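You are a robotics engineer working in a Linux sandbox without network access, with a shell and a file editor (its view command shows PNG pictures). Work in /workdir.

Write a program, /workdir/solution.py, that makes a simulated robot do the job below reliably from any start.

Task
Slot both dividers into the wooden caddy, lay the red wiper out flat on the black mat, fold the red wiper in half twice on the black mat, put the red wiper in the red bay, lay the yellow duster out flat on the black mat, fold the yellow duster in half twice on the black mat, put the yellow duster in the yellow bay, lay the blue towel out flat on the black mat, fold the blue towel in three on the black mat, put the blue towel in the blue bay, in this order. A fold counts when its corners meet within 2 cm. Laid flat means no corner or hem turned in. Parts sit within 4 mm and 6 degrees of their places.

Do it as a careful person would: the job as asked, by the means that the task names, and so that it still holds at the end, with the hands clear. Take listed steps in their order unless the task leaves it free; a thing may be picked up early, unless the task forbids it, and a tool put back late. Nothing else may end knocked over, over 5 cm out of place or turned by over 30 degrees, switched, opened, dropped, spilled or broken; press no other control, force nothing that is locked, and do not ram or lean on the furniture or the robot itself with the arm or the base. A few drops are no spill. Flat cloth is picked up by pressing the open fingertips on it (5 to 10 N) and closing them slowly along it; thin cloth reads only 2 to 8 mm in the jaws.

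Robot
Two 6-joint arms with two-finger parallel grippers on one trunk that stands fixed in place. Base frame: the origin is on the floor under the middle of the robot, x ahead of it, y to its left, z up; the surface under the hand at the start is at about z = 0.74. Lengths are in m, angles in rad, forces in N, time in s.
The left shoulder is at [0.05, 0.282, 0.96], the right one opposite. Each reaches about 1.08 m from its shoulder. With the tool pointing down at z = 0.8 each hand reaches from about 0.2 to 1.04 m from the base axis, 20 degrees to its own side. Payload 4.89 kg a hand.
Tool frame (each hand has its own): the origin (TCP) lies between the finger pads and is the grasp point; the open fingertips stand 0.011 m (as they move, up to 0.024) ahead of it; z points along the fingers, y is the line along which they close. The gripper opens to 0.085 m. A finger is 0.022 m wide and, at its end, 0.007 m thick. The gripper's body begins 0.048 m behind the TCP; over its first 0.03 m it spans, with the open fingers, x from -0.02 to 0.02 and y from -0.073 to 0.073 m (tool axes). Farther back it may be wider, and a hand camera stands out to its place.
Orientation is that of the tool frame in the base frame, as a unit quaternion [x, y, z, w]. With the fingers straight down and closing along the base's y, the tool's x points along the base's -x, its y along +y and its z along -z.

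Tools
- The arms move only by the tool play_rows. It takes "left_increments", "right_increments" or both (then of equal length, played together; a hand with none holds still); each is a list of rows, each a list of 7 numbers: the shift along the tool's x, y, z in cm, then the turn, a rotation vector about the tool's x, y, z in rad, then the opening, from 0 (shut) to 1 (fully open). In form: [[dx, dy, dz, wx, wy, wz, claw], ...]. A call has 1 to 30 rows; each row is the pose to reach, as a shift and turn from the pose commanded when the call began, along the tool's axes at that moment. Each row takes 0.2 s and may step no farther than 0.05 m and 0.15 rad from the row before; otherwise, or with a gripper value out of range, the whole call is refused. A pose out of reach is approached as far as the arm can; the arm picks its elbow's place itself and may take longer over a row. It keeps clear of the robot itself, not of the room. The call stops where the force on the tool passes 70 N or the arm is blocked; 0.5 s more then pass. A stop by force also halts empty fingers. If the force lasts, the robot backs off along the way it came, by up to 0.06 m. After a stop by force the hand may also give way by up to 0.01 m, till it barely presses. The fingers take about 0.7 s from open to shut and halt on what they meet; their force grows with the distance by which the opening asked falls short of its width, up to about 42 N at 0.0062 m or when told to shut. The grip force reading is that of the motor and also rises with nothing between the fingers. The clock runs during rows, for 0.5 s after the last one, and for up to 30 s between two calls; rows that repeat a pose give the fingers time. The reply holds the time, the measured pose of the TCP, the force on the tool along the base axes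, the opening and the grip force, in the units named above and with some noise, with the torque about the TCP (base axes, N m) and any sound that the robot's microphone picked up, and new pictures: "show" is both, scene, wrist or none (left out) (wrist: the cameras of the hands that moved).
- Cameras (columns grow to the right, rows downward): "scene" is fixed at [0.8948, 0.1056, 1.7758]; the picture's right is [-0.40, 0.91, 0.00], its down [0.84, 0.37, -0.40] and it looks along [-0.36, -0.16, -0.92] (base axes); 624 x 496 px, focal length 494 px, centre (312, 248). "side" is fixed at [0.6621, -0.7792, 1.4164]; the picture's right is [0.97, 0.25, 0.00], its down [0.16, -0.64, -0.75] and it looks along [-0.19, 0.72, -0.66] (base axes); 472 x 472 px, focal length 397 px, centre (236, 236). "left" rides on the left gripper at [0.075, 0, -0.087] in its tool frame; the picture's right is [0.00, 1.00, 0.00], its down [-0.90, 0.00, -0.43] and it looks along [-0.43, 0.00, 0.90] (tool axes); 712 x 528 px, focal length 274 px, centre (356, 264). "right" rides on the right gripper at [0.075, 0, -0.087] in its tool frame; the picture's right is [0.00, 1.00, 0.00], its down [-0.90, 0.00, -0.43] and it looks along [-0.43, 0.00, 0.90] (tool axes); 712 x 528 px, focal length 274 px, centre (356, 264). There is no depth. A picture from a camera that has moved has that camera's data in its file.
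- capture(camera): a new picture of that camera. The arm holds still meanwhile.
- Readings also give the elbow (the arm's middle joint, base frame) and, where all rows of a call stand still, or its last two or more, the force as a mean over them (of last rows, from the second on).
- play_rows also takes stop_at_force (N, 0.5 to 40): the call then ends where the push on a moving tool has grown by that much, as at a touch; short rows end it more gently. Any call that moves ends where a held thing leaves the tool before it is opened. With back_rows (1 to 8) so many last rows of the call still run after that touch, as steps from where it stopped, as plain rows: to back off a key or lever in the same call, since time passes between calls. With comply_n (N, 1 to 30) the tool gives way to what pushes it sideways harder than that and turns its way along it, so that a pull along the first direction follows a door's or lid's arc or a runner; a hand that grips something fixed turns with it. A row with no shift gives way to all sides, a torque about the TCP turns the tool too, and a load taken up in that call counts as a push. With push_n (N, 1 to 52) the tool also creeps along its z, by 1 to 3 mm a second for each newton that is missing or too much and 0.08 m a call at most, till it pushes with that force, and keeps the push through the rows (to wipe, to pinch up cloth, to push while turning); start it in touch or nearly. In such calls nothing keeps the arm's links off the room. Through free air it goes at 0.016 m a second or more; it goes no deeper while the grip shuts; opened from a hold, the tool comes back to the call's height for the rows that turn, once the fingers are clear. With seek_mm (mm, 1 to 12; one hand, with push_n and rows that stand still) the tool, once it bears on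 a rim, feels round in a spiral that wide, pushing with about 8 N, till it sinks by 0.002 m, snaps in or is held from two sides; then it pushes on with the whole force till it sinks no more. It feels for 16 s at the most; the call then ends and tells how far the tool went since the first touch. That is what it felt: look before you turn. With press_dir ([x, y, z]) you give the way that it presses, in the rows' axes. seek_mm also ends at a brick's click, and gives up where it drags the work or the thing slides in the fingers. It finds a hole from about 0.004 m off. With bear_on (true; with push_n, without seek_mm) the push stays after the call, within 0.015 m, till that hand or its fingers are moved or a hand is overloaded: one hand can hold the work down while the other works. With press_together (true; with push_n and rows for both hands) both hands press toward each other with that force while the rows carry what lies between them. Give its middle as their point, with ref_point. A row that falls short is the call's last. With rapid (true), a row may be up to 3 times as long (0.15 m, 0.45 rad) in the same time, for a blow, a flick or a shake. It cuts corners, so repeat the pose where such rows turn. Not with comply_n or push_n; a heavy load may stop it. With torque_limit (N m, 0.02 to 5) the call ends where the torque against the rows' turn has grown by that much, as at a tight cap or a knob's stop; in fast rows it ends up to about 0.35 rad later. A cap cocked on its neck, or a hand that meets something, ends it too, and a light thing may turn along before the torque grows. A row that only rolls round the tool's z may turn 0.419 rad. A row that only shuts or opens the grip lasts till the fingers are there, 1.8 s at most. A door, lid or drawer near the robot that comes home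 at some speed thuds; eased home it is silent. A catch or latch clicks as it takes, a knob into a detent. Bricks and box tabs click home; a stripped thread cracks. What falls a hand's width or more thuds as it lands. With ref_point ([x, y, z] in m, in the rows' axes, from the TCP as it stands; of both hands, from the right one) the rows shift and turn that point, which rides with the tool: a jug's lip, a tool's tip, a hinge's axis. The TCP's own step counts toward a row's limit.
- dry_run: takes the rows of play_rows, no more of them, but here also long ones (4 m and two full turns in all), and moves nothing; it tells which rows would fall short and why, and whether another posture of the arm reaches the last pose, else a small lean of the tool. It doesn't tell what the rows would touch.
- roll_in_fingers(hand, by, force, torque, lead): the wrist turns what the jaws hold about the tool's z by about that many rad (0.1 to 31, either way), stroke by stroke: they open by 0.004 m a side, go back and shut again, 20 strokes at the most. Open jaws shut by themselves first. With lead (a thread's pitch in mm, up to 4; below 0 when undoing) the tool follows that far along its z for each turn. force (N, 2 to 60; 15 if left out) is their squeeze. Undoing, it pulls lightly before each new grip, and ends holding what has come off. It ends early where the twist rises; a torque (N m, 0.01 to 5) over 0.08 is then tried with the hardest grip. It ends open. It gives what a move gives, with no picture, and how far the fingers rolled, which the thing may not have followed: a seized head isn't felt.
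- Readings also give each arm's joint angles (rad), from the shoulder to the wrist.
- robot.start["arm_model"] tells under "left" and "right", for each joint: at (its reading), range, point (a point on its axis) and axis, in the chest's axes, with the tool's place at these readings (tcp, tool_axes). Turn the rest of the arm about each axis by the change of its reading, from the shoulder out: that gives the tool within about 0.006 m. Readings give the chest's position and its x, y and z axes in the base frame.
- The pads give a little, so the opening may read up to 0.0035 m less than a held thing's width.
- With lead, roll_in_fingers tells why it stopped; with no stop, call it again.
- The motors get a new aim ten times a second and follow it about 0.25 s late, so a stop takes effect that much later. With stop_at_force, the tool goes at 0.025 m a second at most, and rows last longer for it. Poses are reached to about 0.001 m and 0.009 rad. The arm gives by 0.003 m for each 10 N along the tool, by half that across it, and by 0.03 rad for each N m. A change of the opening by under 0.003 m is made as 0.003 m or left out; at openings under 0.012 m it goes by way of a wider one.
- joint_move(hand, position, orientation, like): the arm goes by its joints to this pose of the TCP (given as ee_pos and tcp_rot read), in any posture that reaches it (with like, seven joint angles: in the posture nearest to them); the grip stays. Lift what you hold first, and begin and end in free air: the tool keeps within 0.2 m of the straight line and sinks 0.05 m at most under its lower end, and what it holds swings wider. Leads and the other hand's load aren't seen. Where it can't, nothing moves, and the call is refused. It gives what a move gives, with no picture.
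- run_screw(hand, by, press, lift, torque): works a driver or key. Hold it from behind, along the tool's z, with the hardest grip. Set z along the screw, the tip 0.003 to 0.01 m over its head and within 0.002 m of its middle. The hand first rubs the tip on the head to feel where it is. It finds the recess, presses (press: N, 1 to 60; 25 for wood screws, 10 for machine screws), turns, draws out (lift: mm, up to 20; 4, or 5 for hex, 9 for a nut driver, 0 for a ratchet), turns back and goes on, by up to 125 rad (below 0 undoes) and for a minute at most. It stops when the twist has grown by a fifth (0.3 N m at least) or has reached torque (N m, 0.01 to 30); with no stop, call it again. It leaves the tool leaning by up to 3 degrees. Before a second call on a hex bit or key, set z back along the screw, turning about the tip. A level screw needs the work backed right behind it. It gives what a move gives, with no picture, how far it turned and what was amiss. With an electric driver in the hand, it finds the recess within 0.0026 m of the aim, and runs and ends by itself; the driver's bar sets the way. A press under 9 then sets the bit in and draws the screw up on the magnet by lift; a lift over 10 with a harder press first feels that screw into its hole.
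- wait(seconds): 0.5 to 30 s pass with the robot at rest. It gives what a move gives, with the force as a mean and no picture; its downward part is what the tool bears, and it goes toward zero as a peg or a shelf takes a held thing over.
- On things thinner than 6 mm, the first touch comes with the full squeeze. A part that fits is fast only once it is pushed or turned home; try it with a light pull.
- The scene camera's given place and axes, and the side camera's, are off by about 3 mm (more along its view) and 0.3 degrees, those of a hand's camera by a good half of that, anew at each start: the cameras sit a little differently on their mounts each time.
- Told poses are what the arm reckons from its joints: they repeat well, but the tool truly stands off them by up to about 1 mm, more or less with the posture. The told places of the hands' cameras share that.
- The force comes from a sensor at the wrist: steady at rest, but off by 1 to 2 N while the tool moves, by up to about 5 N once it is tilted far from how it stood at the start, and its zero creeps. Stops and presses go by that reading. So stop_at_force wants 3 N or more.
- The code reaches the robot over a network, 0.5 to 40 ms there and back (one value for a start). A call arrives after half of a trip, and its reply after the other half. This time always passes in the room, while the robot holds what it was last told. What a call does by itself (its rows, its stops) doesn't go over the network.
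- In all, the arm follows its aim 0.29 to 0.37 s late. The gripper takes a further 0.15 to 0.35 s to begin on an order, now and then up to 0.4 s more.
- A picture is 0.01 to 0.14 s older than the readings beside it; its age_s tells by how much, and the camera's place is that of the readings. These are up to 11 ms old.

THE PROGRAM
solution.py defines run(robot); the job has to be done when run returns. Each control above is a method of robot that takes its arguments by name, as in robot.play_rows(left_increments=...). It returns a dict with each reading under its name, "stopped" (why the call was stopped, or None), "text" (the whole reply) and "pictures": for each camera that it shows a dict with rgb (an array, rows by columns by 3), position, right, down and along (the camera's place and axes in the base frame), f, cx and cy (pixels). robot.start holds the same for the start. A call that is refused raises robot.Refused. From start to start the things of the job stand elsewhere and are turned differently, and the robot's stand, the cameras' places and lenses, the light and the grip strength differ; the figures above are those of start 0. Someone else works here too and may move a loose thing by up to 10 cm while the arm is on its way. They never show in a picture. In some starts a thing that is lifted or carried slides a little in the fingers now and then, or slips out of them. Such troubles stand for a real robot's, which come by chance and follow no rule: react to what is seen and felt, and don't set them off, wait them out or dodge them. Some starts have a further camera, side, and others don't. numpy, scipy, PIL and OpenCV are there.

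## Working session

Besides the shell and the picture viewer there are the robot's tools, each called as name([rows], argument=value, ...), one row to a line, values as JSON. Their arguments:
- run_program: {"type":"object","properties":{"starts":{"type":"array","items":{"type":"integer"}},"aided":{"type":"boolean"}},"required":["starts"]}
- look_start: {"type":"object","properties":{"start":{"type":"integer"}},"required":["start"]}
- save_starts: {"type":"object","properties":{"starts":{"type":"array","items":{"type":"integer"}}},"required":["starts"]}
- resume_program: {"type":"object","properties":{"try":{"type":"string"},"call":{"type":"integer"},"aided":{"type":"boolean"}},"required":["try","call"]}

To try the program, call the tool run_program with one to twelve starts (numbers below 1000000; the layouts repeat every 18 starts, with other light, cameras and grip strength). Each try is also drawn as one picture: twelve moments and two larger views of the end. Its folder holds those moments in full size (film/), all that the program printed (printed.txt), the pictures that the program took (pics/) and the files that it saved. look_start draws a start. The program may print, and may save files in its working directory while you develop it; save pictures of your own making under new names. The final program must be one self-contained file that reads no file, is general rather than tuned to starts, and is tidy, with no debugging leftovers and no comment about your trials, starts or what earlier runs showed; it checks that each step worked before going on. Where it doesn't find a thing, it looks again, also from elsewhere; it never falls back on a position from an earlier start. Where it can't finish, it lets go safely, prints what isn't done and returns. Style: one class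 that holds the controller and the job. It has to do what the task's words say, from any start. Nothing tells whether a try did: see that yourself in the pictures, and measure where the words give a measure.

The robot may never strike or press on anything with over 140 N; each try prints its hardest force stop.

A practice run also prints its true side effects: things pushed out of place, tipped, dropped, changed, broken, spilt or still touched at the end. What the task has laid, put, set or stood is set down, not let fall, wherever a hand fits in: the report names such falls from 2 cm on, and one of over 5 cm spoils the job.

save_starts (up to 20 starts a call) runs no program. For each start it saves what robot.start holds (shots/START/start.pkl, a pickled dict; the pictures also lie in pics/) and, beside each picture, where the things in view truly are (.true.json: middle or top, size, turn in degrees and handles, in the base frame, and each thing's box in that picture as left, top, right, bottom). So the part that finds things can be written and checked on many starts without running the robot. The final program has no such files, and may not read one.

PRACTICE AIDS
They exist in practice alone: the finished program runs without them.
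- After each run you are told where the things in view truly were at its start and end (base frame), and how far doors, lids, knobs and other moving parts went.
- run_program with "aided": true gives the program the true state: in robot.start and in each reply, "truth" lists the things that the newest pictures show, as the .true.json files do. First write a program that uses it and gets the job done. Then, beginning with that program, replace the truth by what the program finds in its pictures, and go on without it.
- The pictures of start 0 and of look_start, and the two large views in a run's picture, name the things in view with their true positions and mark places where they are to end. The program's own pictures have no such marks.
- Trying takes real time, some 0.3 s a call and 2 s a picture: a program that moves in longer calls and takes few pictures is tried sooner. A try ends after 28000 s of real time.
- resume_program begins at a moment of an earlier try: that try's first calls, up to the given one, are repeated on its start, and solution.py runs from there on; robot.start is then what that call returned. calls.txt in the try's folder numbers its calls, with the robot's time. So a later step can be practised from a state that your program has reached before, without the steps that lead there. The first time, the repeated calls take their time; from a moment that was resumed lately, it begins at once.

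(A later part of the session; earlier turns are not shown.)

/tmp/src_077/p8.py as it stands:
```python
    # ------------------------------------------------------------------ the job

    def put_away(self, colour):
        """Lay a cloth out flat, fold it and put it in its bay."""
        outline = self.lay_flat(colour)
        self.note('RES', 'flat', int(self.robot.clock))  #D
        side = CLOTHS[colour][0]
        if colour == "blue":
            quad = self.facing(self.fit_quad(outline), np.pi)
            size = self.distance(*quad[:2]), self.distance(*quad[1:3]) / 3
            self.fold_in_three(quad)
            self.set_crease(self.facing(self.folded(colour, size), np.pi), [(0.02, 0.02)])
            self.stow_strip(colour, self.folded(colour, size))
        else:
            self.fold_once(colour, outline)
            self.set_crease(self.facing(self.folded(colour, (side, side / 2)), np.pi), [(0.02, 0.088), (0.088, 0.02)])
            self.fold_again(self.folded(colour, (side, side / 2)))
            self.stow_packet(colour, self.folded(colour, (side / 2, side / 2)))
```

```bash
cd /workdir; cat src/p6.py
```

```text
    # ------------------------------------------------------------------ folding

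    def ridge_grips(self, quad, share, inset, give=0.0):
        """Grips for both hands on the line that lies a share of the way in from a quad's first side."""
        first, second = (quad[i] + share * (quad[3 - i] - quad[i]) for i in (0, 1))
        line = self.unit(second - first)
        out = -self.left_of(line)
        return {hand: dict(grip, out=out, give=-out * give)
                for hand, grip in self.abreast(first + line * inset, second - line * inset).items()}

    def check_hold(self, grips, holding):
        if not holding:
            self.put_back(grips)
            raise RuntimeError("a pinch came up empty")

    def take(self, grips, gap, layers=1):
        self.stage(grips)
        self.check_hold(grips, self.pinch(grips, gap, layers))

    def lay_flap(self, grips, point, way, height=0.006):
        """Set a pinched ridge down with its flap pointing ahead, and draw it flat."""
        path = ((-0.005, 0.04, -0.55), (0.008, 0.023, -0.55), (0, height, -0.45), (0, height, 0))
        grips = self.trail(grips, point, way, path, step=0.015)
        self.spy('down')  #D
        self.release(grips, 0.07)

    def trail_down(self, grips):
        """Trail the two flaps that hang from a held ridge down onto the mat together."""
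        self.spy('air')  #D
        path = ((-0.155, 0.12), (-0.15, 0.105), (-0.1, 0.092), (-0.055, 0.076), (-0.01, 0.052), (0.03, 0.028), (0.07, 0.01), (0.095, 0.005))
        return self.trail(grips, self.mat[:2], AHEAD, [(*point, 0.53) for point in path])

    def pinch_ridge(self, quad, share):
        """Pinch up a flat cloth at both ends of the line that lies a share of the way in from its first side."""
        grips = self.ridge_grips(quad, share, 0.014)
        self.take(grips, 0.05)
        return grips

    def fold_in_half(self, quad):
        """Hang a cloth from its middle line, which runs like the quad's first side, and lay it down."""
        grips = self.pinch_ridge(quad, 0.5)
        turn, start = self.wrap(np.pi / 2 - self.heading(grips["left"]["point"] - grips["right"]["point"])), self.middle(grips)
        grips = self.carry({hand: dict(grip, out=AHEAD) for hand, grip in grips.items()},
                           [(start - AHEAD * 0.03, turn, 0.06, -0.2), (self.mat[:2] - AHEAD * 0.1, turn, 0.1, -0.2),
                            (self.mat[:2] - AHEAD * 0.13, turn, 0.14, 0)])
        self.tauten(0.02)
        self.pat_down(self.trail_down(grips))

    def fold_again(self, colour, quad):
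        """Fold a halved cloth the same way. Its creased end is taken first, which starts an arch at its open end."""
        grips = self.ridge_grips(quad, 0.5, 0.014)
        creased, loose = ({hand: dict(grips[hand], pitch=0.0)} for hand in HANDS)
        self.stage(creased)
        self.gather(creased, 0.054, 0.018, 2)
        creased["left"]["pitch"] = -0.5
        self.check_hold(creased, self.close_on(creased, 0.005))
        pos, rot, _ = self.hold_at("right", loose["right"], 0.09)
        self.move({"right": [(pos - [0, 0.1, 0], rot), pos, pos, pos]}, **BRISK)
        shift = self.extent(colour, "right", loose["right"]).mean()
        self.note('FOLD', 'c%.1f' % (shift * 1000))  #D
        loose["right"]["point"] = loose["right"]["point"] + loose["right"]["out"] * np.clip(shift, -0.008, 0.008)
        self.gather(loose, 0.056, 0.037, 2)
        self.snap('right')  #D
        self.check_hold(loose, self.close_on(loose, 0.008))
        self.let_go(self.trail_down(self.lift({**creased, **loose}, self.mat[:2] - AHEAD * 0.13, 0.14)), topple=False)

    def scoop(self, quad):
        """Slip a finger under the middle of a folded cloth's last crease, which faces ahead, and take hold of it."""
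        nose, out = quad[:2].mean(0), -self.left_of(self.unit(quad[1] - quad[0]))
        nose = nose - out * np.clip(self.distance(nose, quad[2:].mean(0)) - 0.114, 0.004, 0.015)
        for roll, deeper in ((0.4, 0), (0.25, 0.006), (0.12, 0.012)):
            grip = dict(point=nose - out * deeper, out=out, yaw=self.heading(out) + np.pi / 2, pitch=0.0, roll=roll)
            path = [(0.04, 0.06, 0.036), (0.012, 0.012, 0.036), *[(0.01, 0.0005, 0.036)] * 2,
                    *[(0.002, 0.0005, 0.036)] * 2, *[(0, 0.001, 0.018)] * 3]
            self.stage({"right": grip})
            self.move({"right": [self.hold_at("right", dict(grip, point=grip["point"] + out * ahead), height, gap)
                                 for ahead, height, gap in path]})
            if self.close_on({"right": grip}, 0.004):
                return {"right": grip}
        raise RuntimeError("the folded cloth cannot be taken up")

    def extent(self, colour, hand, grip):
        """How far the cloth on the mat reaches behind and ahead of a grip, as the hand over it sees it."""
        ticks = np.arange(-0.145, 0.145, 0.0005)
        grid = grip["point"] + ticks[:, None, None] * grip["out"] + np.linspace(-0.022, 0.022, 45)[:, None] * self.left_of(grip["out"])
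        mask = self.colour_mask(self.sample(self.picture(hand), np.dstack([grid, np.full(grid.shape[:2], self.mat[2] + 0.002)])), colour)
        covered = ticks[mask.sum(1) > 3]
        return np.array([covered.min(initial=0), covered.max(initial=0)])

    def fold_in_three(self, colour, quad):
        """Pinch up the line a third of the way in from a quad's first side and lay it on the opposite hem."""
        grips = self.pinch_ridge(quad, 1 / 3)
        start, end = self.middle(grips), quad[2:].mean(0)
        way = self.unit(end - start)
        path = [(0.063 * (1 - np.cos(angle)), 0.008 + 0.06 * np.sin(angle), 0.18 * angle) for angle in (0.8, 1.2, 1.6, 2, 2.3, 2.3, 2.3)]
        grips = self.trail(grips, start, way, path, step=0.02)
        hem = {hand: grip["point"] + way * self.extent(colour, hand, grip)[1] for hand, grip in grips.items()}
        self.note('FOLD', *[int((hem[h] - grips[h]["point"]) @ way * 1000) for h in HANDS])  #D
        turn = self.wrap(self.heading(hem["left"] - hem["right"]) - self.heading(grips["left"]["point"] - grips["right"]["point"]))
        goal = (hem["left"] + hem["right"]) / 2 - way * 0.031
        self.pat_down(self.carry(grips, [(goal - way * 0.003, turn, 0.025, 0.5), (goal, turn, 0.007, 0.55)], step=0.015))

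    def let_go(self, grips, topple=True):
        """Open a little and draw the fingers off: ahead, so that the held crease topples, or along themselves."""
        self.spy('down')  #D
        routes = {}
        for hand, grip in grips.items():
            opened = self.pos[hand] + UP * 0.002
            away = self.at(grip["out"] * 0.035, 0.012) if topple else -self.rot[hand].apply(UP * 0.035)
            routes[hand] = [(None, None, 0.017), opened, opened, opened, opened + away, opened + away + UP * 0.02]
        self.move(routes, step=0.02)
        self.leave(grips)

    def pat_down(self, grips):
        """Let go of a crease, push it over and press it flat."""
        self.let_go(grips)
        out, (left, right) = grips["left"]["out"], (grips[hand]["point"] for hand in HANDS)
        pats = [{"left": dict(point=left + share * (right - left) + out * 0.015, out=out, slant=out,
                              yaw=self.heading(out), pitch=0.0)} for share in (0.2, 0.8)]
        self.stage(pats[0])
        for pat in pats:
            self.press(pat, 6, gap=0.08)
            self.rise(pat, 0.07)

    def folded(self, colour, size, slack):
        """The quad of a folded cloth, its first side facing ahead, if its size and its shape are true within the two slacks."""
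        outline = self.look_at_cloth(colour, (0.11, 0, 0.19))
        flaws = self.survey(colour, outline)
        sides = np.linalg.norm(flaws["quad"] - np.roll(flaws["quad"], -1, 0), axis=1)
        self.judge(sides, flaws)  #D
        if np.abs(sides - np.tile(size, 2)).max() > slack[0] or flaws["astray"] > slack[1] or not self.on_mat(outline):
            raise RuntimeError(f"the corners of the {colour} cloth do not meet")
        return flaws["quad"]

    # ------------------------------------------------------------------ stowing

    def draw_into_bay(self, grips, colour, length, path):
        """Lift a cloth that hangs this long and trail it over the near wall of its bay, from which the path is reckoned."""
        x, y, size, _ = PATCHES[colour]
        wall, way = self.placed(self.caddy, (x - size / 2 - 0.01, y)), self.toward(self.caddy[2])
        out = grips["right"]["out"]
        start, turn = self.middle(grips), self.wrap(self.heading(way) - self.heading(out))
        self.carry(grips, [(start - out * length * back, 0, length * up + over)
                           for back, up, over in ((0.1, 0.5, 0), (0.7, 1, 0), (0.8, 1, 0.065))], step=0.03)
        grips = self.carry(grips, [(wall - way * 0.05, turn, length + over, 0.45) for over in (0.065, 0.025)], beat=SWING)
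        self.spy('air')  #D
        return self.trail(grips, wall, way, path)

    def stow_packet(self, colour, quad):
        path = ((-0.025, 0.122, 0.5), (0.02, 0.1, 0.5), (0.07, 0.06, 0.5), (0.11, 0.024, 0.42), (0.126, 0.009, 0.27))
        self.let_go(self.draw_into_bay(self.scoop(quad), colour, 0.112, path), topple=False)

    def stow_strip(self, colour, quad):
        """Take a cloth that is folded in three by one end and draw it along its bay."""
        quad = self.facing(quad, -np.pi / 2)
        end, out = quad[:2].mean(0), self.unit(quad[:2].mean(0) - quad.mean(0))
        length = 2 * self.distance(end, quad.mean(0))
        grips = {"right": dict(point=end - out * 0.044, out=out, yaw=self.heading(out) + np.pi / 2, pitch=0.0, give=-out * 0.014)}
        self.take(grips, 0.052, 3)
        drop = 0.75 * length
        grips = self.draw_into_bay(grips, colour, drop, ((0.04, drop - 0.01, 0.2), (0.15, 0.1, 0), (0.24, 0.05, -0.2)))
        way = self.toward(self.caddy[2])
        self.lay_flap(grips, self.middle(grips) + way * 0.02, way, 0.01)
```

```bash
cd /workdir; cat src/p5.py src/p8.py src/p9.py
```

```text
    # ------------------------------------------------------------------ laying a cloth out flat

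    def runway(self, way, along=None):
        """A place on the line along which a cloth is dragged onto the mat, toward +x or -x; by default its start."""
        along = (-0.23 if way > 0 else -0.29) if along is None else along
        return np.array([max(self.mat[0] + way * along, 0.21), min(self.mat[1] + 0.008, 0.16)])

    def drag_down(self, grips, way):
        """Drag the cloth that hangs between both hands over the mat's edge, which turns out a tucked hem, and let go."""
        start = self.runway(way)
        self.carry(grips, [(start, 0, height) for height in (0.29, 0.25)], beat=SWING)
        path = [(start + AHEAD * way * 0.08, 0, 0.205), (self.runway(way, 0.055 + 0.025 * way), 0, 0.028)]
        self.carry(grips, path + [(self.runway(way, 0.11), 0, height) for height in (0.009, 0.004)], step=0.035)
        self.release(grips)

    def rock(self, grips, upper):
        """Let the cloth hang from one hand for a moment, so that a flap that is folded along its diagonal falls open."""
        middle, half = np.mean(list(self.pos.values()), 0) - UP * FINGERTIP, self.distance(*self.pos.values()) / 2 - 0.002
        routes = {hand: [] for hand in HANDS}
        for tilt, (hand, grip) in itertools.product((0.45, 0.9, 0.9, 0.9, 0.9, 0.45, 0), grips.items()):
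            out, lower = np.array([0, SIDE[hand]]), hand != upper
            point, z = middle[:2] + out * half * np.cos(tilt), middle[2] + half * np.sin(tilt) * (1.4 - 2 * lower)
            routes[hand].append(self.tips(point, z, self.within_twist(hand, point, grip["yaw"]), grip["pitch"], None,
                                          out * tilt * 0.5 * lower))
        self.move(routes, may_slip=True, **BRISK)

    def spread_out(self, grips, way, upper=None):
        grips = self.lift(grips, self.runway(way) if upper is None else self.mat[:2] + AHEAD * 0.05, 0.28)
        self.tauten(max(0.28 - self.distance(*self.pos.values()), 0.02))
        if upper:
            self.rock(grips, upper)
        self.drag_down(grips, way)

    def best_pair(self, colour, outline, corners):
        """The best way to take a cloth by two neighbouring corners, those of a long hem if it can, as (cost, grips, way), or None."""
        found = []
        for first, second in itertools.permutations([corner for corner in corners if corner["doubt"] < 2.5], 2):
            line = second["point"] - first["point"]
            span, run = np.linalg.norm(line), (second["index"] - first["index"]) % len(outline) / 1000
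            astray = np.arccos(np.clip([first["sides"][0] @ line / span, -second["sides"][1] @ line / span], -1, 1))
            in_line = span > 0.205 and astray.max() < 0.3
            if not 0.18 < span < 0.295 or astray.max() > 0.9 or not (in_line or 0.225 < run < 0.33):
                continue
            doubt = first["doubt"] + second["doubt"] + astray.sum() + 100 * np.ptp(CLOTHS[colour]) * (span < 0.26)
            for way in (1, -1):
                grips = dict(zip(HANDS[::-way], (self.hem_grip(first, 1), self.hem_grip(second, 0))))
                if way * line[1] > -0.03 and all(self.can_pinch(grip) for grip in grips.values()):
                    cost = self.plan_pair(grips)
                    if cost is not None:
                        found.append((0.3 * cost + doubt + 0.15 * way, grips, way))
        return min(found, key=lambda option: option[0], default=None)

    def can_pinch(self, grip):
        """Whether both fingers stand on the same level and clear of the caddy."""
        fingers = [grip["point"] + way * 0.026 * grip["out"] - self.mat[:2] for way in (1, -1)]
        on_mat = [np.abs(finger).max() < MAT_SIZE / 2 + 0.005 for finger in fingers]
        return on_mat[0] == on_mat[1] and all(finger[1] > -0.16 or finger[0] > 0.3 for finger in fingers)

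    def first_grip(self, outline, corners):
        """The left hand's grip on the most promising tip of a crumpled cloth."""
        middle, found = outline.mean(0), []
        for corner in corners:
            for side in (0, 1):
                grip = self.hem_grip(corner, side)
                if corner["doubt"] > 2.5 or corner["runs"][1 - side] < 0.045:
                    inward = self.unit(self.unit(sum(corner["sides"])) + self.unit(middle - corner["point"]))
                    grip = dict(point=corner["point"] + inward * 0.03, out=self.left_of(inward) if side else -inward)
                grip["body"] = self.heading(sum(corner["sides"]))
                turn = self.wrap(-np.pi / 2 - grip["body"])
                for cost, yaw, pitch in self.stances("left", grip, self.mat, turn, (0, -0.2, 0.2, -0.4, 0.4, -0.6))[:1]:
                    cost += min(corner["doubt"], 4) - 12 * self.distance(corner["point"], middle)
                    cost += 3 * (not self.can_pinch(grip)) - 5 * min(corner["runs"][1 - side], 0.08)
                    cost += sum(2 for point in self.missed if self.distance(point, grip["point"]) < 0.02)
                    found.append((cost, dict(grip, yaw=yaw, pitch=pitch)))
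        if not found:
            raise RuntimeError("no tip of the cloth is in reach")
        return min(found, key=lambda option: option[0])[1]

    def lay_down(self, second, pinched):
        """Lay down a cloth that the second hand has just taken in the air, face up if the left hand still has its pinch."""
        yaws = {hand: self.unwound(hand, self.pos[hand], self.yaw(self.rot[hand])) for hand in HANDS}
        body = pinched["body"] + yaws["left"] - pinched["yaw"] if pinched else 0
        way = -1 if np.cos(body) > 0 else 1
        grips = {hand: dict(yaw=yaw - self.wrap(yaw - np.pi / 2, np.pi), pitch=0.0, out=AHEAD * way) for hand, yaw in yaws.items()}
        if pinched:
            yaw = yaws["left"] + self.wrap(self.heading([-way, -1]) - body)
            grips["left"].update(yaw=yaw, out=self.toward(self.heading(pinched["out"]) + yaw - pinched["yaw"]) * ("give" in pinched))
        self.tag += f' b{np.degrees(self.wrap(body + np.pi / 2)):.0f}' * bool(pinched)  #D
        self.rock(grips, second)
        self.drag_down(grips, way)

    def open_up(self, colour, outline, corners):
        """Lift a crumpled cloth, pass it on until it hangs by a corner, and spread it between that and a second one."""
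        grip = self.first_grip(outline, corners)
        self.mark('S', [grip])  #D
        if not self.pinch({"left": grip}, 0.038):
            self.missed.append(grip["point"])
            return self.put_back({"left": grip})
        self.missed = []
        self.go("left", self.pos["left"] + self.at(self.unit(self.mat[:2] - grip["point"]) * 0.08, 0.2))
        holder, missed = "left", []
        for _ in range(6):
            views, hand = self.scan(colour, holder), OTHER[holder]
            lowest, shoulder = self.lowest_tip(views), self.best_shoulder(views, missed)
            by_corner = lowest["point"][2] < -0.29 and shoulder and len(missed) < 2
            target = shoulder if by_corner else lowest
            if not self.nip(holder, target):
                missed.append(target["point"])
            if self.holds(hand):
                if by_corner and self.holds(holder):
                    return self.lay_down(hand, grip)
                self.move({holder: [(None, None, 0.06), self.pos[holder] + [0, SIDE[holder] * 0.06, 0.06]]})
                holder, missed, grip = hand, [], None
        raise RuntimeError("no second corner of the cloth could be taken")

    def survey(self, colour, outline):
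        """How a nearly flat cloth falls short of its shape: at its corners, along its LINES and anywhere on its hems."""
        quad = self.facing(self.fit_quad(outline), 0)
        tips = outline[np.linalg.norm(outline[:, None] - quad, axis=2).argmin(0)]
        lengths = np.array([self.distance(tips[i], tips[j]) for i, j in LINES])
        size = CLOTHS[colour][::1 if lengths[:4] @ [-1, 1, -1, 1] > 0 else -1]
        ring = np.float32(quad * 1000)
        return dict(quad=quad, tips=tips, lacking=np.linalg.norm(quad - tips, axis=1),
                    short=np.r_[size, size, [np.hypot(*size)] * 2] - lengths,
                    astray=max(abs(cv2.pointPolygonTest(ring, (1000 * x, 1000 * y), True)) for x, y in outline[::4]) / 1000)

    def on_mat(self, outline):
        return np.abs(outline - self.mat[:2]).max() < MAT_SIZE / 2 + 0.002

    def lies_lengthwise(self, colour, outline):
        """Whether the long hems of an oblong cloth run away from the robot; then the hands cannot fold it side by side."""
        quad = self.facing(self.fit_quad(outline), 0)
        along, across = self.distance(quad[:2].mean(0), quad[2:].mean(0)), self.distance(quad[1:3].mean(0), quad[::3].mean(0))
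        return np.ptp(CLOTHS[colour]) > 0 and along > max(across, 0.263)

    def stretch(self, first, second, amount):
        """Press on two points of the cloth and draw them apart."""
        grips = self.abreast(first, second)
        self.stage(grips)
        self.press(grips, 3, min(amount / 2 + 0.003, 0.012))
        self.leave()

    def smooth(self, colour, outline):
        """Work the last flaws out of a cloth that is spread on the mat. Return its outline and whether it lies flat."""
        tries = np.zeros(len(LINES))
        for count in range(7):
            if count:
                outline = self.look_at_cloth(colour)
            flaws = self.survey(colour, outline)
            self.note('FLAT', np.int32(flaws["short"] * 1000), np.int32(flaws["lacking"] * 1000), int(flaws["astray"] * 1000))  #D
            tucked = count > 1 and flaws["short"][:4].max() > 0.022
            if tucked or flaws["lacking"].max() > 0.018 or flaws["short"][:4].max() > 0.034:
                return outline, False
            points = [tip + self.unit(flaws["quad"].mean(0) - tip) * 0.024 for tip in flaws["tips"]]
            needs = np.r_[flaws["short"][:4], flaws["short"][4:] - flaws["short"][:3:-1] + 0.002]
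            urges = (needs - 0.005 * tries) * [self.feasible(self.abreast(points[i], points[j])) for i, j in LINES]
            worst = urges.argmax()
            if urges[worst] < 0.0065 or count == 6:
                break
            tries[worst] += 1
            self.note('ACT', f's{worst}:{needs[worst] * 1000:.0f}')  #D
            self.stretch(*(points[i] for i in LINES[worst]), needs[worst])
        return outline, self.on_mat(outline) and max(flaws["lacking"].max(), flaws["astray"] + 0.002, needs.max()) < 0.0125

    def lay_flat(self, colour):
        """Lay a cloth out flat on the mat and return its outline."""
        spreadings = 0      # how often in a row the cloth has been taken by two corners
        for _ in range(24):
            try:
                outline = self.look_at_cloth(colour)
                share = self.area(outline) / np.prod(CLOTHS[colour])
                spread = share > 0.85 and self.area(self.fit_quad(outline)) < self.area(outline) + 0.003
                if spread and self.on_mat(outline) and not self.lies_lengthwise(colour, outline):
                    outline, flat = self.smooth(colour, outline)
                    if flat and not self.lies_lengthwise(colour, outline):
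                        return outline
                corners = self.corners(outline)
                pair = self.best_pair(colour, outline, corners) if share > (0.56, 0.72, 0.8, 9)[spreadings] else None
                spreadings = spreadings + 1 if pair else 0
                if not pair:
                    self.open_up(colour, outline, corners)
                    continue
                _, grips, way = pair
                self.mark('P', grips.values())  #D
                if self.pinch(grips):
                    upper = min(HANDS, key=lambda hand: self.distance(grips[hand]["point"], outline.mean(0)))
                    self.spread_out(grips, way, upper if share < 0.78 else None)
                else:
                    self.put_back(grips)
            except RuntimeError as trouble:
                self.set_down(trouble)
        raise RuntimeError(f"the {colour} cloth does not come to lie flat")

    def set_down(self, trouble):
        """After trouble: lower any cloth still held onto the mat, open and get the hands clear."""
        print(f"trouble: {trouble}")
        self.note('TROUBLE', trouble); self.tag += ' !'  #D
        holding = [hand for hand in HANDS if self.holds(hand) and self.opening(hand) < 0.012]
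        if not holding:
            return self.leave()
        for hand in set(HANDS) - set(holding):
            self.go(hand, gap=max(self.opening(hand) + 0.015, PINCH))
            self.rise(HANDS, 0.15)
            self.move({hand: [self.pos[hand] + [0, SIDE[hand] * 0.08, 0.03], self.aside(hand)]})
        self.rise(holding, 0.3)
        shift = self.mat - np.mean([self.pos[hand] for hand in holding], axis=0)
        self.move({hand: [self.at(self.pos[hand] + shift + [ahead, 0, 0], self.mat[2] + height)
                          for ahead, height in ((-0.04, 0.3), (0.08, 0.04), (0.08, 0.04))] + [(None, None, PINCH)] * 3
                   for hand in holding}, may_slip=True)
        return self.leave(holding)

    def lies_in_bay(self, colour):
        """Whether a cloth covers the label of its bay, and the outline of what lies of it elsewhere on the caddy."""
        bay = PATCHES[colour]
        centre = self.at(self.placed(self.caddy, bay), FLOOR)
        self.move({"left": [self.aside("left")]}, **BRISK)
        pic = self.look_from("right", self.placed(self.caddy, (bay[0], bay[1] - 0.06)), TABLE + 0.3, self.caddy[2] - np.pi / 2)
        self.inbay(pic, centre)  #D
        covered = np.mean(self.shades(self.top_view(pic, centre, 0.025))[1] < 0.22) < 0.01
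        mask = np.uint8(self.colour_mask(self.top_view(pic, centre, 0.36), colour, 0.55))
        self.blank(mask, pic, centre, 0.001, np.add(bay, (0, 0, 0.026, 0.026)), (FLOOR, RIM))
        for outline in self.outlines(self.wider_than(mask, 7), centre, 0.36, least=0.0002):
            if np.all(np.abs(self.local(self.caddy, outline)) < np.array(CADDY[2:]) / 2 + 0.025, axis=1).any():
                return covered, outline
        return covered, None

    def fetch_back(self, colour):
        """Lift a cloth out of the caddy, if it lies in it or on it. True if it is then in the right hand."""
        covered, stray = self.lies_in_bay(colour)
        if not covered and stray is None:
            return False
        near = np.array(PATCHES[colour][:2]) if stray is None else self.local(self.caddy, stray.mean(0))
        places = [np.clip(near, *self.box_corners(np.subtract(bay, (0, 0, 0.06, 0.06)))[::2])
                  for bay in ([PATCHES[colour]] if covered else PATCHES.values())]
        point = self.placed(self.caddy, min(places, key=lambda place: self.distance(place, near)))
        grips = {"right": dict(point=point, out=np.zeros(2), yaw=self.caddy[2], pitch=0.0)}
        self.stage(grips)
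        self.go("right", *self.hold_at("right", grips["right"], 0.07, PINCH))
        self.go("right", *self.hold_at("right", grips["right"], 0.004, PINCH), stop_at_force=4)
        self.play({"right": [(self.pos["right"], self.rot["right"], gap) for gap in [PINCH] * 4 + [0.0] * 2]}, True, push_n=6)
        return self.lifts(grips)

    # ------------------------------------------------------------------ the job

    def fold(self, colour, outline, leniency):
        """Fold a cloth that lies flat, and return the quad that it then covers. Its creases make it look a little larger."""
        size, quad = np.array(CLOTHS[colour][::-1]), self.fit_quad(outline)
        if colour == "blue":
            self.fold_in_three(colour, self.facing(quad, np.pi))
            return self.folded(colour, size / (1, 3) + 0.004, np.multiply((0.011, 0.007), leniency))
        self.fold_in_half(self.facing(quad, 0))
        quad = self.folded(colour, size / (1, 2) + 0.0015, np.multiply((0.006, 0.005), leniency))
        self.fold_again(colour, self.facing(quad, np.pi / 2))
        return self.folded(colour, size / 2 + 0.003, np.multiply((0.008, 0.007), leniency))

    def put_away(self, colour):
        """Lay a cloth out flat, fold it and put it in its bay. If a step fails, begin again on the mat."""
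        for leniency in (1, 1, 1, 1.1, 1.2, 1.3, 1.6, 2):
            stowing = False
            try:
                outline = self.lay_flat(colour)
                self.note('RES', 'flat', int(self.robot.clock))  #D
                quad, stowing = self.fold(colour, outline, leniency), True
                self.find_caddy()
                (self.stow_strip if colour == "blue" else self.stow_packet)(colour, quad)
                covered, stray = self.lies_in_bay(colour)
                if covered and stray is None:
                    return
                raise RuntimeError(f"the {colour} cloth does not lie in its bay")
            except RuntimeError as trouble:
                self.set_down(trouble)
                if stowing and self.fetch_back(colour):
                    self.set_down(f"the {colour} cloth goes back to the mat")
        raise RuntimeError(f"the {colour} cloth could not be folded and stowed")

    def work(self):
        """Do the steps in their order, and tell what is left undone."""
        steps = [(f"slot in the {name} divider", self.slot_divider, name) for name in SLOTS]
        steps += [(f"lay out, fold and stow the {colour} cloth", self.put_away, colour) for colour in CLOTHS]
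        undone = []
        for title, step, which in steps:
            try:
                if self.caddy is None:
                    self.find_mat()
                    self.find_caddy()
                step(which)
                self.note('RES', 'done', which, int(self.robot.clock))  #D
            except (RuntimeError, self.robot.Refused) as trouble:
                undone.append(f"{title} ({trouble})")
                self.note('TROUBLE', 'UNDONE', trouble)  #D
                with contextlib.suppress(RuntimeError, self.robot.Refused):
                    self.set_down(trouble)
        with contextlib.suppress(RuntimeError, self.robot.Refused):
            self.rise(HANDS, 0.25)
        print("not done: " + "; ".join(undone) if undone else "all done")


def run(robot):
    CaddyJob(robot).work()
```

```bash
cd /workdir; cat src/p4.py src/p1.py
```

```text
    # ------------------------------------------------------------------ a cloth that hangs from one hand
    # Places on it are reckoned from the holding hand, in axes that turn with that hand.

    @staticmethod
    def peg(holder, z=1.29):
        """Where a hand holds up a cloth for the other one."""
        return np.array([0.6, SIDE[holder] * 0.03, z])

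    def level(self, hand):
        """Fingers nearly level and pointing at the hanging cloth, the camera under them."""
        return self.down(-SIDE[hand] * 1.05, -1.35)

    def side_view(self, colour, holder):
        """The hanging cloth as the other hand sees it, on the upright plane (across, up) through the holding hand."""
        pic, (top, rot) = self.picture(OTHER[holder]), self.measured(holder)
        across = self.at(self.left_of(self.unit((top - pic["position"])[:2])), 0)
        ticks = np.linspace(-0.21, 0.21, 421)
        view = self.sample(pic, top + ticks[:, None, None] * across + (ticks[None, :, None] - 0.21) * UP)
        mask = self.colour_mask(view, colour, 0.2)
        found = [outline for outline in self.outlines(mask, np.array([0, -0.21]), 0.21, least=0.001)
                 if np.abs(outline[outline[:, 1] > -0.16, 0]).min(initial=1) < 0.04]
        self.hung(view, pic, colour, top, across, found)  #D
        if not found:
            raise RuntimeError("the cloth slipped out of the hand")
        inside = cv2.fillPoly(np.zeros((421, 421), np.uint8), [np.int32((found[0] + [0.21, 0.42])[:, ::-1] * 1000 + 0.5)], 1)
        back = self.spin(-self.yaw(rot))
        return dict(outline=found[0], outside=ndimage.distance_transform_edt(inside == 0) / 1000,
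                    eye=back.apply(pic["position"] - top), across=back.apply(across),
                    name=self.imname,  #D
                    )

    def scan(self, colour, holder):
        """Turn the hanging cloth in front of the other hand's camera and return the views."""
        hand, top, views = OTHER[holder], self.peg(holder), []
        rot = self.level(hand)
        yaw = -SIDE[holder] * np.pi / 2
        self.move({holder: [(top, self.down(yaw))] * 2,
                   hand: [(self.at(top - rot.apply(UP * 0.195), 0.985), rot, JAW)]}, beat=SWING, **BRISK)
        top[2] = min(top[2], 0.945 - self.side_view(colour, holder)["outline"][:, 1].min())
        for index in range(1, 7):
            self.move({holder: [(top, self.down(yaw + SIDE[holder] * index * np.pi / 6))] * 2})
            views.append(self.side_view(colour, holder))
        self.views = views  #D
        return views

    @staticmethod
    def misfit(views, points):
        """How far points lie outside of the cloth's outlines, at the worst."""
        worst = 0
        for view in views:
            rays = points - view["eye"]
            seen = view["eye"] - rays * (view["eye"][:2] @ view["eye"][:2] / (rays[:, :2] @ view["eye"][:2]))[:, None]
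            cells = [1000 * (seen @ view["across"] + 0.21), 1000 * (seen[:, 2] + 0.42)]
            worst = np.maximum(worst, ndimage.map_coordinates(view["outside"], cells, order=1, mode="nearest"))
        return worst

    def locate(self, views, view, point):
        """The place in space of a point on the outline of one view."""
        seen = point[0] * view["across"] + point[1] * UP
        places = seen + np.linspace(-0.1, 0.1, 101)[:, None] * self.unit(seen - view["eye"])
        misfit = self.misfit(views, places)
        return places[misfit < misfit.min() + 0.001].mean(0)

    def lowest_tip(self, views):
        """The lowest point of the hanging cloth, with the level direction in which its tip is broadest."""
        tips = [view["outline"][view["outline"][:, 1].argmin()] for view in views]
        widths = [np.ptp(view["outline"][np.linalg.norm(view["outline"] - tip, axis=1) < 0.03, 0])
                  for view, tip in zip(views, tips)]
        point = np.median([self.locate(views, view, tip) for view, tip in zip(views, tips)], axis=0)
        broadest = self.heading(sum(width * self.toward(2 * self.heading(view["across"])) for view, width in zip(views, widths))) / 2
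        return dict(point=point, headings=(broadest, broadest + np.pi), up=0.013, deep=0.02)

    def best_shoulder(self, views, missed):
        """The point on the hanging cloth's lower hem that stands out nearest to a side corner, or None."""
        found = []
        for view in views:
            for corner in self.corners(view["outline"]):
                outward = -self.unit(sum(corner["sides"]))
                point = self.locate(views, view, corner["point"])
                if abs(outward[0]) > 0.3 and outward[1] < 0.3 and 0.175 < np.linalg.norm(point) < 0.3:
                    out = view["across"] * np.sign(outward[0])
                    across = point + UP * 0.01 - out * 0.015 + np.linspace(-0.04, 0.04, 81)[:, None] * np.cross(UP, out)
                    bulk = np.sum(self.misfit(views, across) < 0.002) / 1000
                    cost = (max(np.linalg.norm(point), 0.215) + 0.5 * bulk + 0.0006 * max(corner["angle"], 80)
                            + 4 * self.misfit(views, point[None])[0]
                            + sum(0.05 for place in missed if np.linalg.norm(place - point) < 0.025))
                    found.append(dict(point=point, headings=(self.heading(out),), up=0.01, deep=0.024, cost=cost,
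                                      seen=(view["name"], corner["point"]),  #D
                                      ))
        return min(found, default=None, key=lambda one: one["cost"] - 0.01 * min(3, sum(
            np.linalg.norm(one["point"] - other["point"]) < 0.012 for other in found)))

    def nip(self, holder, target):
        """Take a point of the hanging cloth with the other hand and bring the hands side by side. True if both hold."""
        hand = OTHER[holder]
        rot = self.level(hand)
        ahead = self.at(self.toward(self.yaw(rot)), 0)
        top = self.peg(holder, min(self.peg(holder)[2], 0.96 - target["point"][2]))
        yaw = min((self.unwound(holder, top, self.yaw(rot) + np.pi - heading) for heading in target["headings"]),
                  key=lambda yaw: abs(yaw - self.easy_yaw(holder, top)))
        yaw = self.within_twist(holder, top, yaw)
        place = top + self.spin(yaw).apply(target["point"]) + UP * target["up"] + ahead * (target["deep"] - FINGERTIP)
        self.move({holder: [(top, self.down(yaw))], hand: [(place - ahead * 0.13, rot, 0.046)]}, beat=SWING, **BRISK)
        self.move({hand: [place - ahead * 0.05]})
        self.aimed(hand, top + self.spin(yaw).apply(target["point"]), target)  #D
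        self.move({hand: [place, place, (None, None, 0.0)]}, step=0.025)
        self.tag += f' n{self.opening(hand) * 1000:.1f}'  #D
        if not self.holds(hand):
            self.go(hand, place - ahead * 0.1, gap=0.04)
            return False
        line = top - place
        span = max(np.linalg.norm(line) - 0.03, 0.17)
        routes = {holder: [], hand: []}
        for f in (1 / 3, 2 / 3, 1):
            middle = (1 - f) * (place + line / 2) + f * np.array([0.6, 0, 1.1])
            half = self.unit((1 - f) * self.unit(line) + f * np.array([0, SIDE[holder], 0])) * span / 2
            turn = f * (SIDE[holder] * np.pi / 2 - self.yaw(rot))
            routes[holder].append((middle + half, self.down(self.within_twist(holder, middle + half, yaw + turn))))
            routes[hand].append((middle - half, self.down(self.yaw(rot) + turn, -1.35 * (1 - f ** 2))))
        self.move(routes)
        self.tauten(0.1)
        return all(self.holds(hand) for hand in HANDS)

    # ------------------------------------------------------------------ seeing

    def picture(self, camera):
        """A new picture, freed of the mount's error and of the colour cast that the grey table first had."""
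        pic = self.robot.capture(camera=camera)["pictures"][camera]
        pic = dict(pic, rgb=np.float32(pic["rgb"]) / 255)
        if camera in self.mounts:
            pic["position"] = pic["position"] + self.rot[camera].apply(self.mounts[camera])
        if camera not in self.casts:
            pixels, cast = self.top_view(pic, np.array([0.62, 0, TABLE]), 0.28, 0.004).reshape(-1, 3), 1
            for _ in range(2):
                grey = pixels[(pixels / cast).min(1) > np.maximum(0.2, 0.72 * (pixels / cast).max(1))]
                if len(grey):
                    cast = np.median(grey[grey[:, 1] > 0.7 * np.percentile(grey[:, 1], 90)], axis=0)
                    cast /= cast.mean()
            self.casts[camera] = cast
        return dict(pic, rgb=pic["rgb"] / self.casts[camera])

    @staticmethod
    def project(pic, points):
        rays = np.asarray(points, float) - pic["position"]
        depth = np.maximum(rays @ pic["along"], 1e-6)
        return np.stack([pic["cx"] - 0.5 + pic["f"] * (rays @ pic["right"]) / depth,
                         pic["cy"] - 0.5 + pic["f"] * (rays @ pic["down"]) / depth], -1).astype(np.float32)

    def sample(self, pic, points):
        """The colours (0 to 1) that a picture shows at a grid of points in space."""
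        return cv2.remap(pic["rgb"], self.project(pic, points), None, cv2.INTER_LINEAR)

    def top_view(self, pic, centre, half, cell=0.001):
        """The level square around centre as seen from above; rows run along x and columns along y."""
        ticks = np.arange(-half, half + cell / 2, cell)
        return self.sample(pic, centre + np.stack(np.broadcast_arrays(ticks[:, None], ticks[None, :], 0), -1))

    @staticmethod
    def shades(view):
        """Hue, saturation and value of a view."""
        return cv2.split(cv2.cvtColor(cv2.GaussianBlur(view, (0, 0), 0.8), cv2.COLOR_RGB2HSV))

    def colour_mask(self, view, colour, least=None):
        hue, saturation, value = self.shades(view)
        middle, spread, usual = COLOURS[colour]
        return (np.abs(self.wrap(hue - middle, 360)) < spread) & (saturation > (least or usual)) & (value * saturation > 0.04)

    @staticmethod
    def area(outline):
        following = np.roll(outline, -1, 0)
        return 0.5 * float(np.sum(outline[:, 0] * following[:, 1] - outline[:, 1] * following[:, 0]))

    def outlines(self, mask, centre, half, cell=0.001, least=0.002):
        """The blobs of a top view, largest first, each as an anticlockwise ring of points 1 mm apart."""
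        mask = cv2.morphologyEx(mask.astype(np.uint8), cv2.MORPH_CLOSE, np.ones((3, 3), np.uint8))
        found = []
        for contour in cv2.findContours(mask, cv2.RETR_EXTERNAL, cv2.CHAIN_APPROX_NONE)[0]:
            if cv2.contourArea(contour) * cell ** 2 > least:
                ring = ndimage.gaussian_filter1d(contour[:, 0, ::-1] * cell + centre[:2] - half, 1, axis=0, mode="wrap")
                ring = np.vstack([ring, ring[:1]])
                run = np.r_[0, np.cumsum(np.linalg.norm(np.diff(ring, axis=0), axis=1))]
                ring = np.stack([np.interp(np.arange(0, run[-1], 0.001), run, column) for column in ring.T], 1)
                found.append(ring if self.area(ring) > 0 else ring[::-1])
        return sorted(found, key=self.area, reverse=True)

    @staticmethod
    def fit_line(points):
        """A point on the line through the points, and its direction from the first to the last."""
        middle = points.mean(0)
        direction = np.linalg.svd(points - middle, full_matrices=False)[2][0]
        return middle, direction * np.sign(direction @ (points[-1] - points[0]) + 1e-12)

    @staticmethod
    def crossing(first, second):
        (p, u), (q, v) = first, second
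        return p + u * np.linalg.lstsq(np.stack([u, -v], 1), q - p, rcond=None)[0][0]

    def fit_quad(self, outline):
        """The corners, anticlockwise, at which the four main sides of an outline would meet."""
        quad = cv2.boxPoints(cv2.minAreaRect((outline * 1000).astype(np.float32))).astype(float) / 1000
        quad = quad if self.area(quad) > 0 else quad[::-1]
        for band in (0.03, 0.008):
            lines = []
            for start, end in zip(quad, np.roll(quad, -1, 0)):
                along = self.unit(end - start)
                share = (outline - start) @ along / max(self.distance(start, end), 1e-6)
                near = (np.abs(share - 0.5) < 0.38) & (np.abs((outline - start) @ self.left_of(along)) < band)
                points = outline[near][np.argsort(share[near])]
                lines.append(self.fit_line(points) if len(points) > 20 else (start, along))
            quad = np.array([self.crossing(lines[i - 1], lines[i]) for i in range(4)])
        return quad

    def facing(self, quad, heading):
        """A quad's corners, anticlockwise, such that its first side is the one that faces that heading."""
        outward = [self.unit(quad[i] + quad[(i + 1) % 4] - 2 * quad.mean(0)) @ self.toward(heading) for i in range(4)]
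        return np.roll(quad, -int(np.argmax(outward)), 0)

    def straight_run(self, points):
        """How far a row of points runs on straight from its first one."""
        for count in range(12, len(points), 3):
            normal = self.left_of(self.unit(points[count] - points[0]))
            if np.abs((points[:count] - points[0]) @ normal).max() > 0.002 + 0.00003 * count:
                return count / 1000
        return len(points) / 1000

    def corners(self, outline):
        """The points of a cloth's outline. Their doubt is near 0 where they look like a corner lying free."""
        before, after = outline - np.roll(outline, 10, 0), np.roll(outline, -10, 0) - outline
        bend = np.arctan2(before[:, 0] * after[:, 1] - before[:, 1] * after[:, 0], np.sum(before * after, 1))
        found = []
        for index in np.flatnonzero((bend > 0.6) & (bend == ndimage.maximum_filter1d(bend, 21, mode="wrap"))):
            arms = [outline[(index + way * np.arange(3, len(outline) // 2)) % len(outline)] for way in (1, -1)]
            runs = [self.straight_run(arm) for arm in arms]
            lines = [self.fit_line(arm[1:int(1000 * np.clip(run - 0.005, 0.022, 0.045))]) for arm, run in zip(arms, runs)]
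            sides = [direction for _, direction in lines]
            angle = np.degrees(np.arccos(np.clip(sides[0] @ sides[1], -1, 1)))
            blunt = self.distance(self.crossing(*lines), outline[index])
            doubt = (abs(angle - 89) / 12 + min(max(blunt - 0.002, 0) / 0.003, 2)
                     + sum(max(0.06 - run, 0) / 0.025 for run in runs))
            found.append(dict(index=index, point=outline[index], sides=sides, runs=runs, angle=angle, doubt=doubt))
        return found

    def cloth_outline(self, pic, colour, around, half=0.33):
        """The outline of the cloth nearest to a place, or None. The caddy, trays and what is off the table are left out."""
        centre, cell = self.at(around, self.mat[2] + 0.002), half / 330
        view = self.top_view(pic, centre, half, cell)
        mask = np.uint8(self.colour_mask(view, colour))
        mask[:max(0, int((self.mat[0] - MAT_SIZE / 2 - 0.06 - centre[0] + half) / cell))] = 0
        self.blank(mask, pic, centre, cell, np.add(CADDY, (0, 0, 0.01, 0.01)), (TABLE, RIM))
        found = []
        for outline in self.outlines(mask, centre, half, cell, least=0.004):
            boxy = self.area(outline) > 0.85 * np.prod(cv2.minAreaRect(np.float32(outline))[1])
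            if self.area(outline) < 0.09 and not (boxy and self.distance(outline.mean(0), self.mat) > 0.36):
                found.append(outline)
        self.view = view, centre[:2] - half, pic  #D
        return min(found, key=lambda outline: self.distance(outline.mean(0), around), default=None)

    def blank(self, mask, pic, centre, cell, box, heights):
        """Clear what a box of the caddy covers in the mask of a top view."""
        eye = pic["position"]
        corners = np.vstack([eye[:2] + (self.placed(self.caddy, self.box_corners(box)) - eye[:2])
                             * (eye[2] - centre[2]) / (eye[2] - z) for z in heights])
        cells = (corners - centre[:2])[:, ::-1] / cell + len(mask) / 2
        cv2.fillConvexPoly(mask, cv2.convexHull(np.int32(cells)), 0)

    def look_at_cloth(self, colour, eye=(0, 0, 0.32)):
        """Find a cloth, look straight down on it with the left hand and return its outline."""
        for shift in ((0, 0), (0.25, 0), (0.1, 0.3), (0.3, 0.3), (0.25, -0.15)):
            around = self.mat[:2] + shift
            for _ in range(3):
                pos = self.at(around, TABLE) + (eye if self.distance(around, self.mat) < 0.15 else UP * 0.26)
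                self.move({"left": [(self.nearest("left", pos), self.down(), JAW)] * 3, "right": [self.aside("right")]}, **BRISK)
                pic = self.picture("left")
                outline = self.cloth_outline(pic, colour, self.mat, 0.66)
                if outline is not None:
                    outline = self.cloth_outline(pic, colour, outline.mean(0))
                if outline is None:
                    break
                if self.distance(outline.mean(0), around) < 0.12:
                    self.draw(outline, colour)  #D
                    return outline
                around = outline.mean(0)
        raise RuntimeError(f"the {colour} cloth is not in sight")
```

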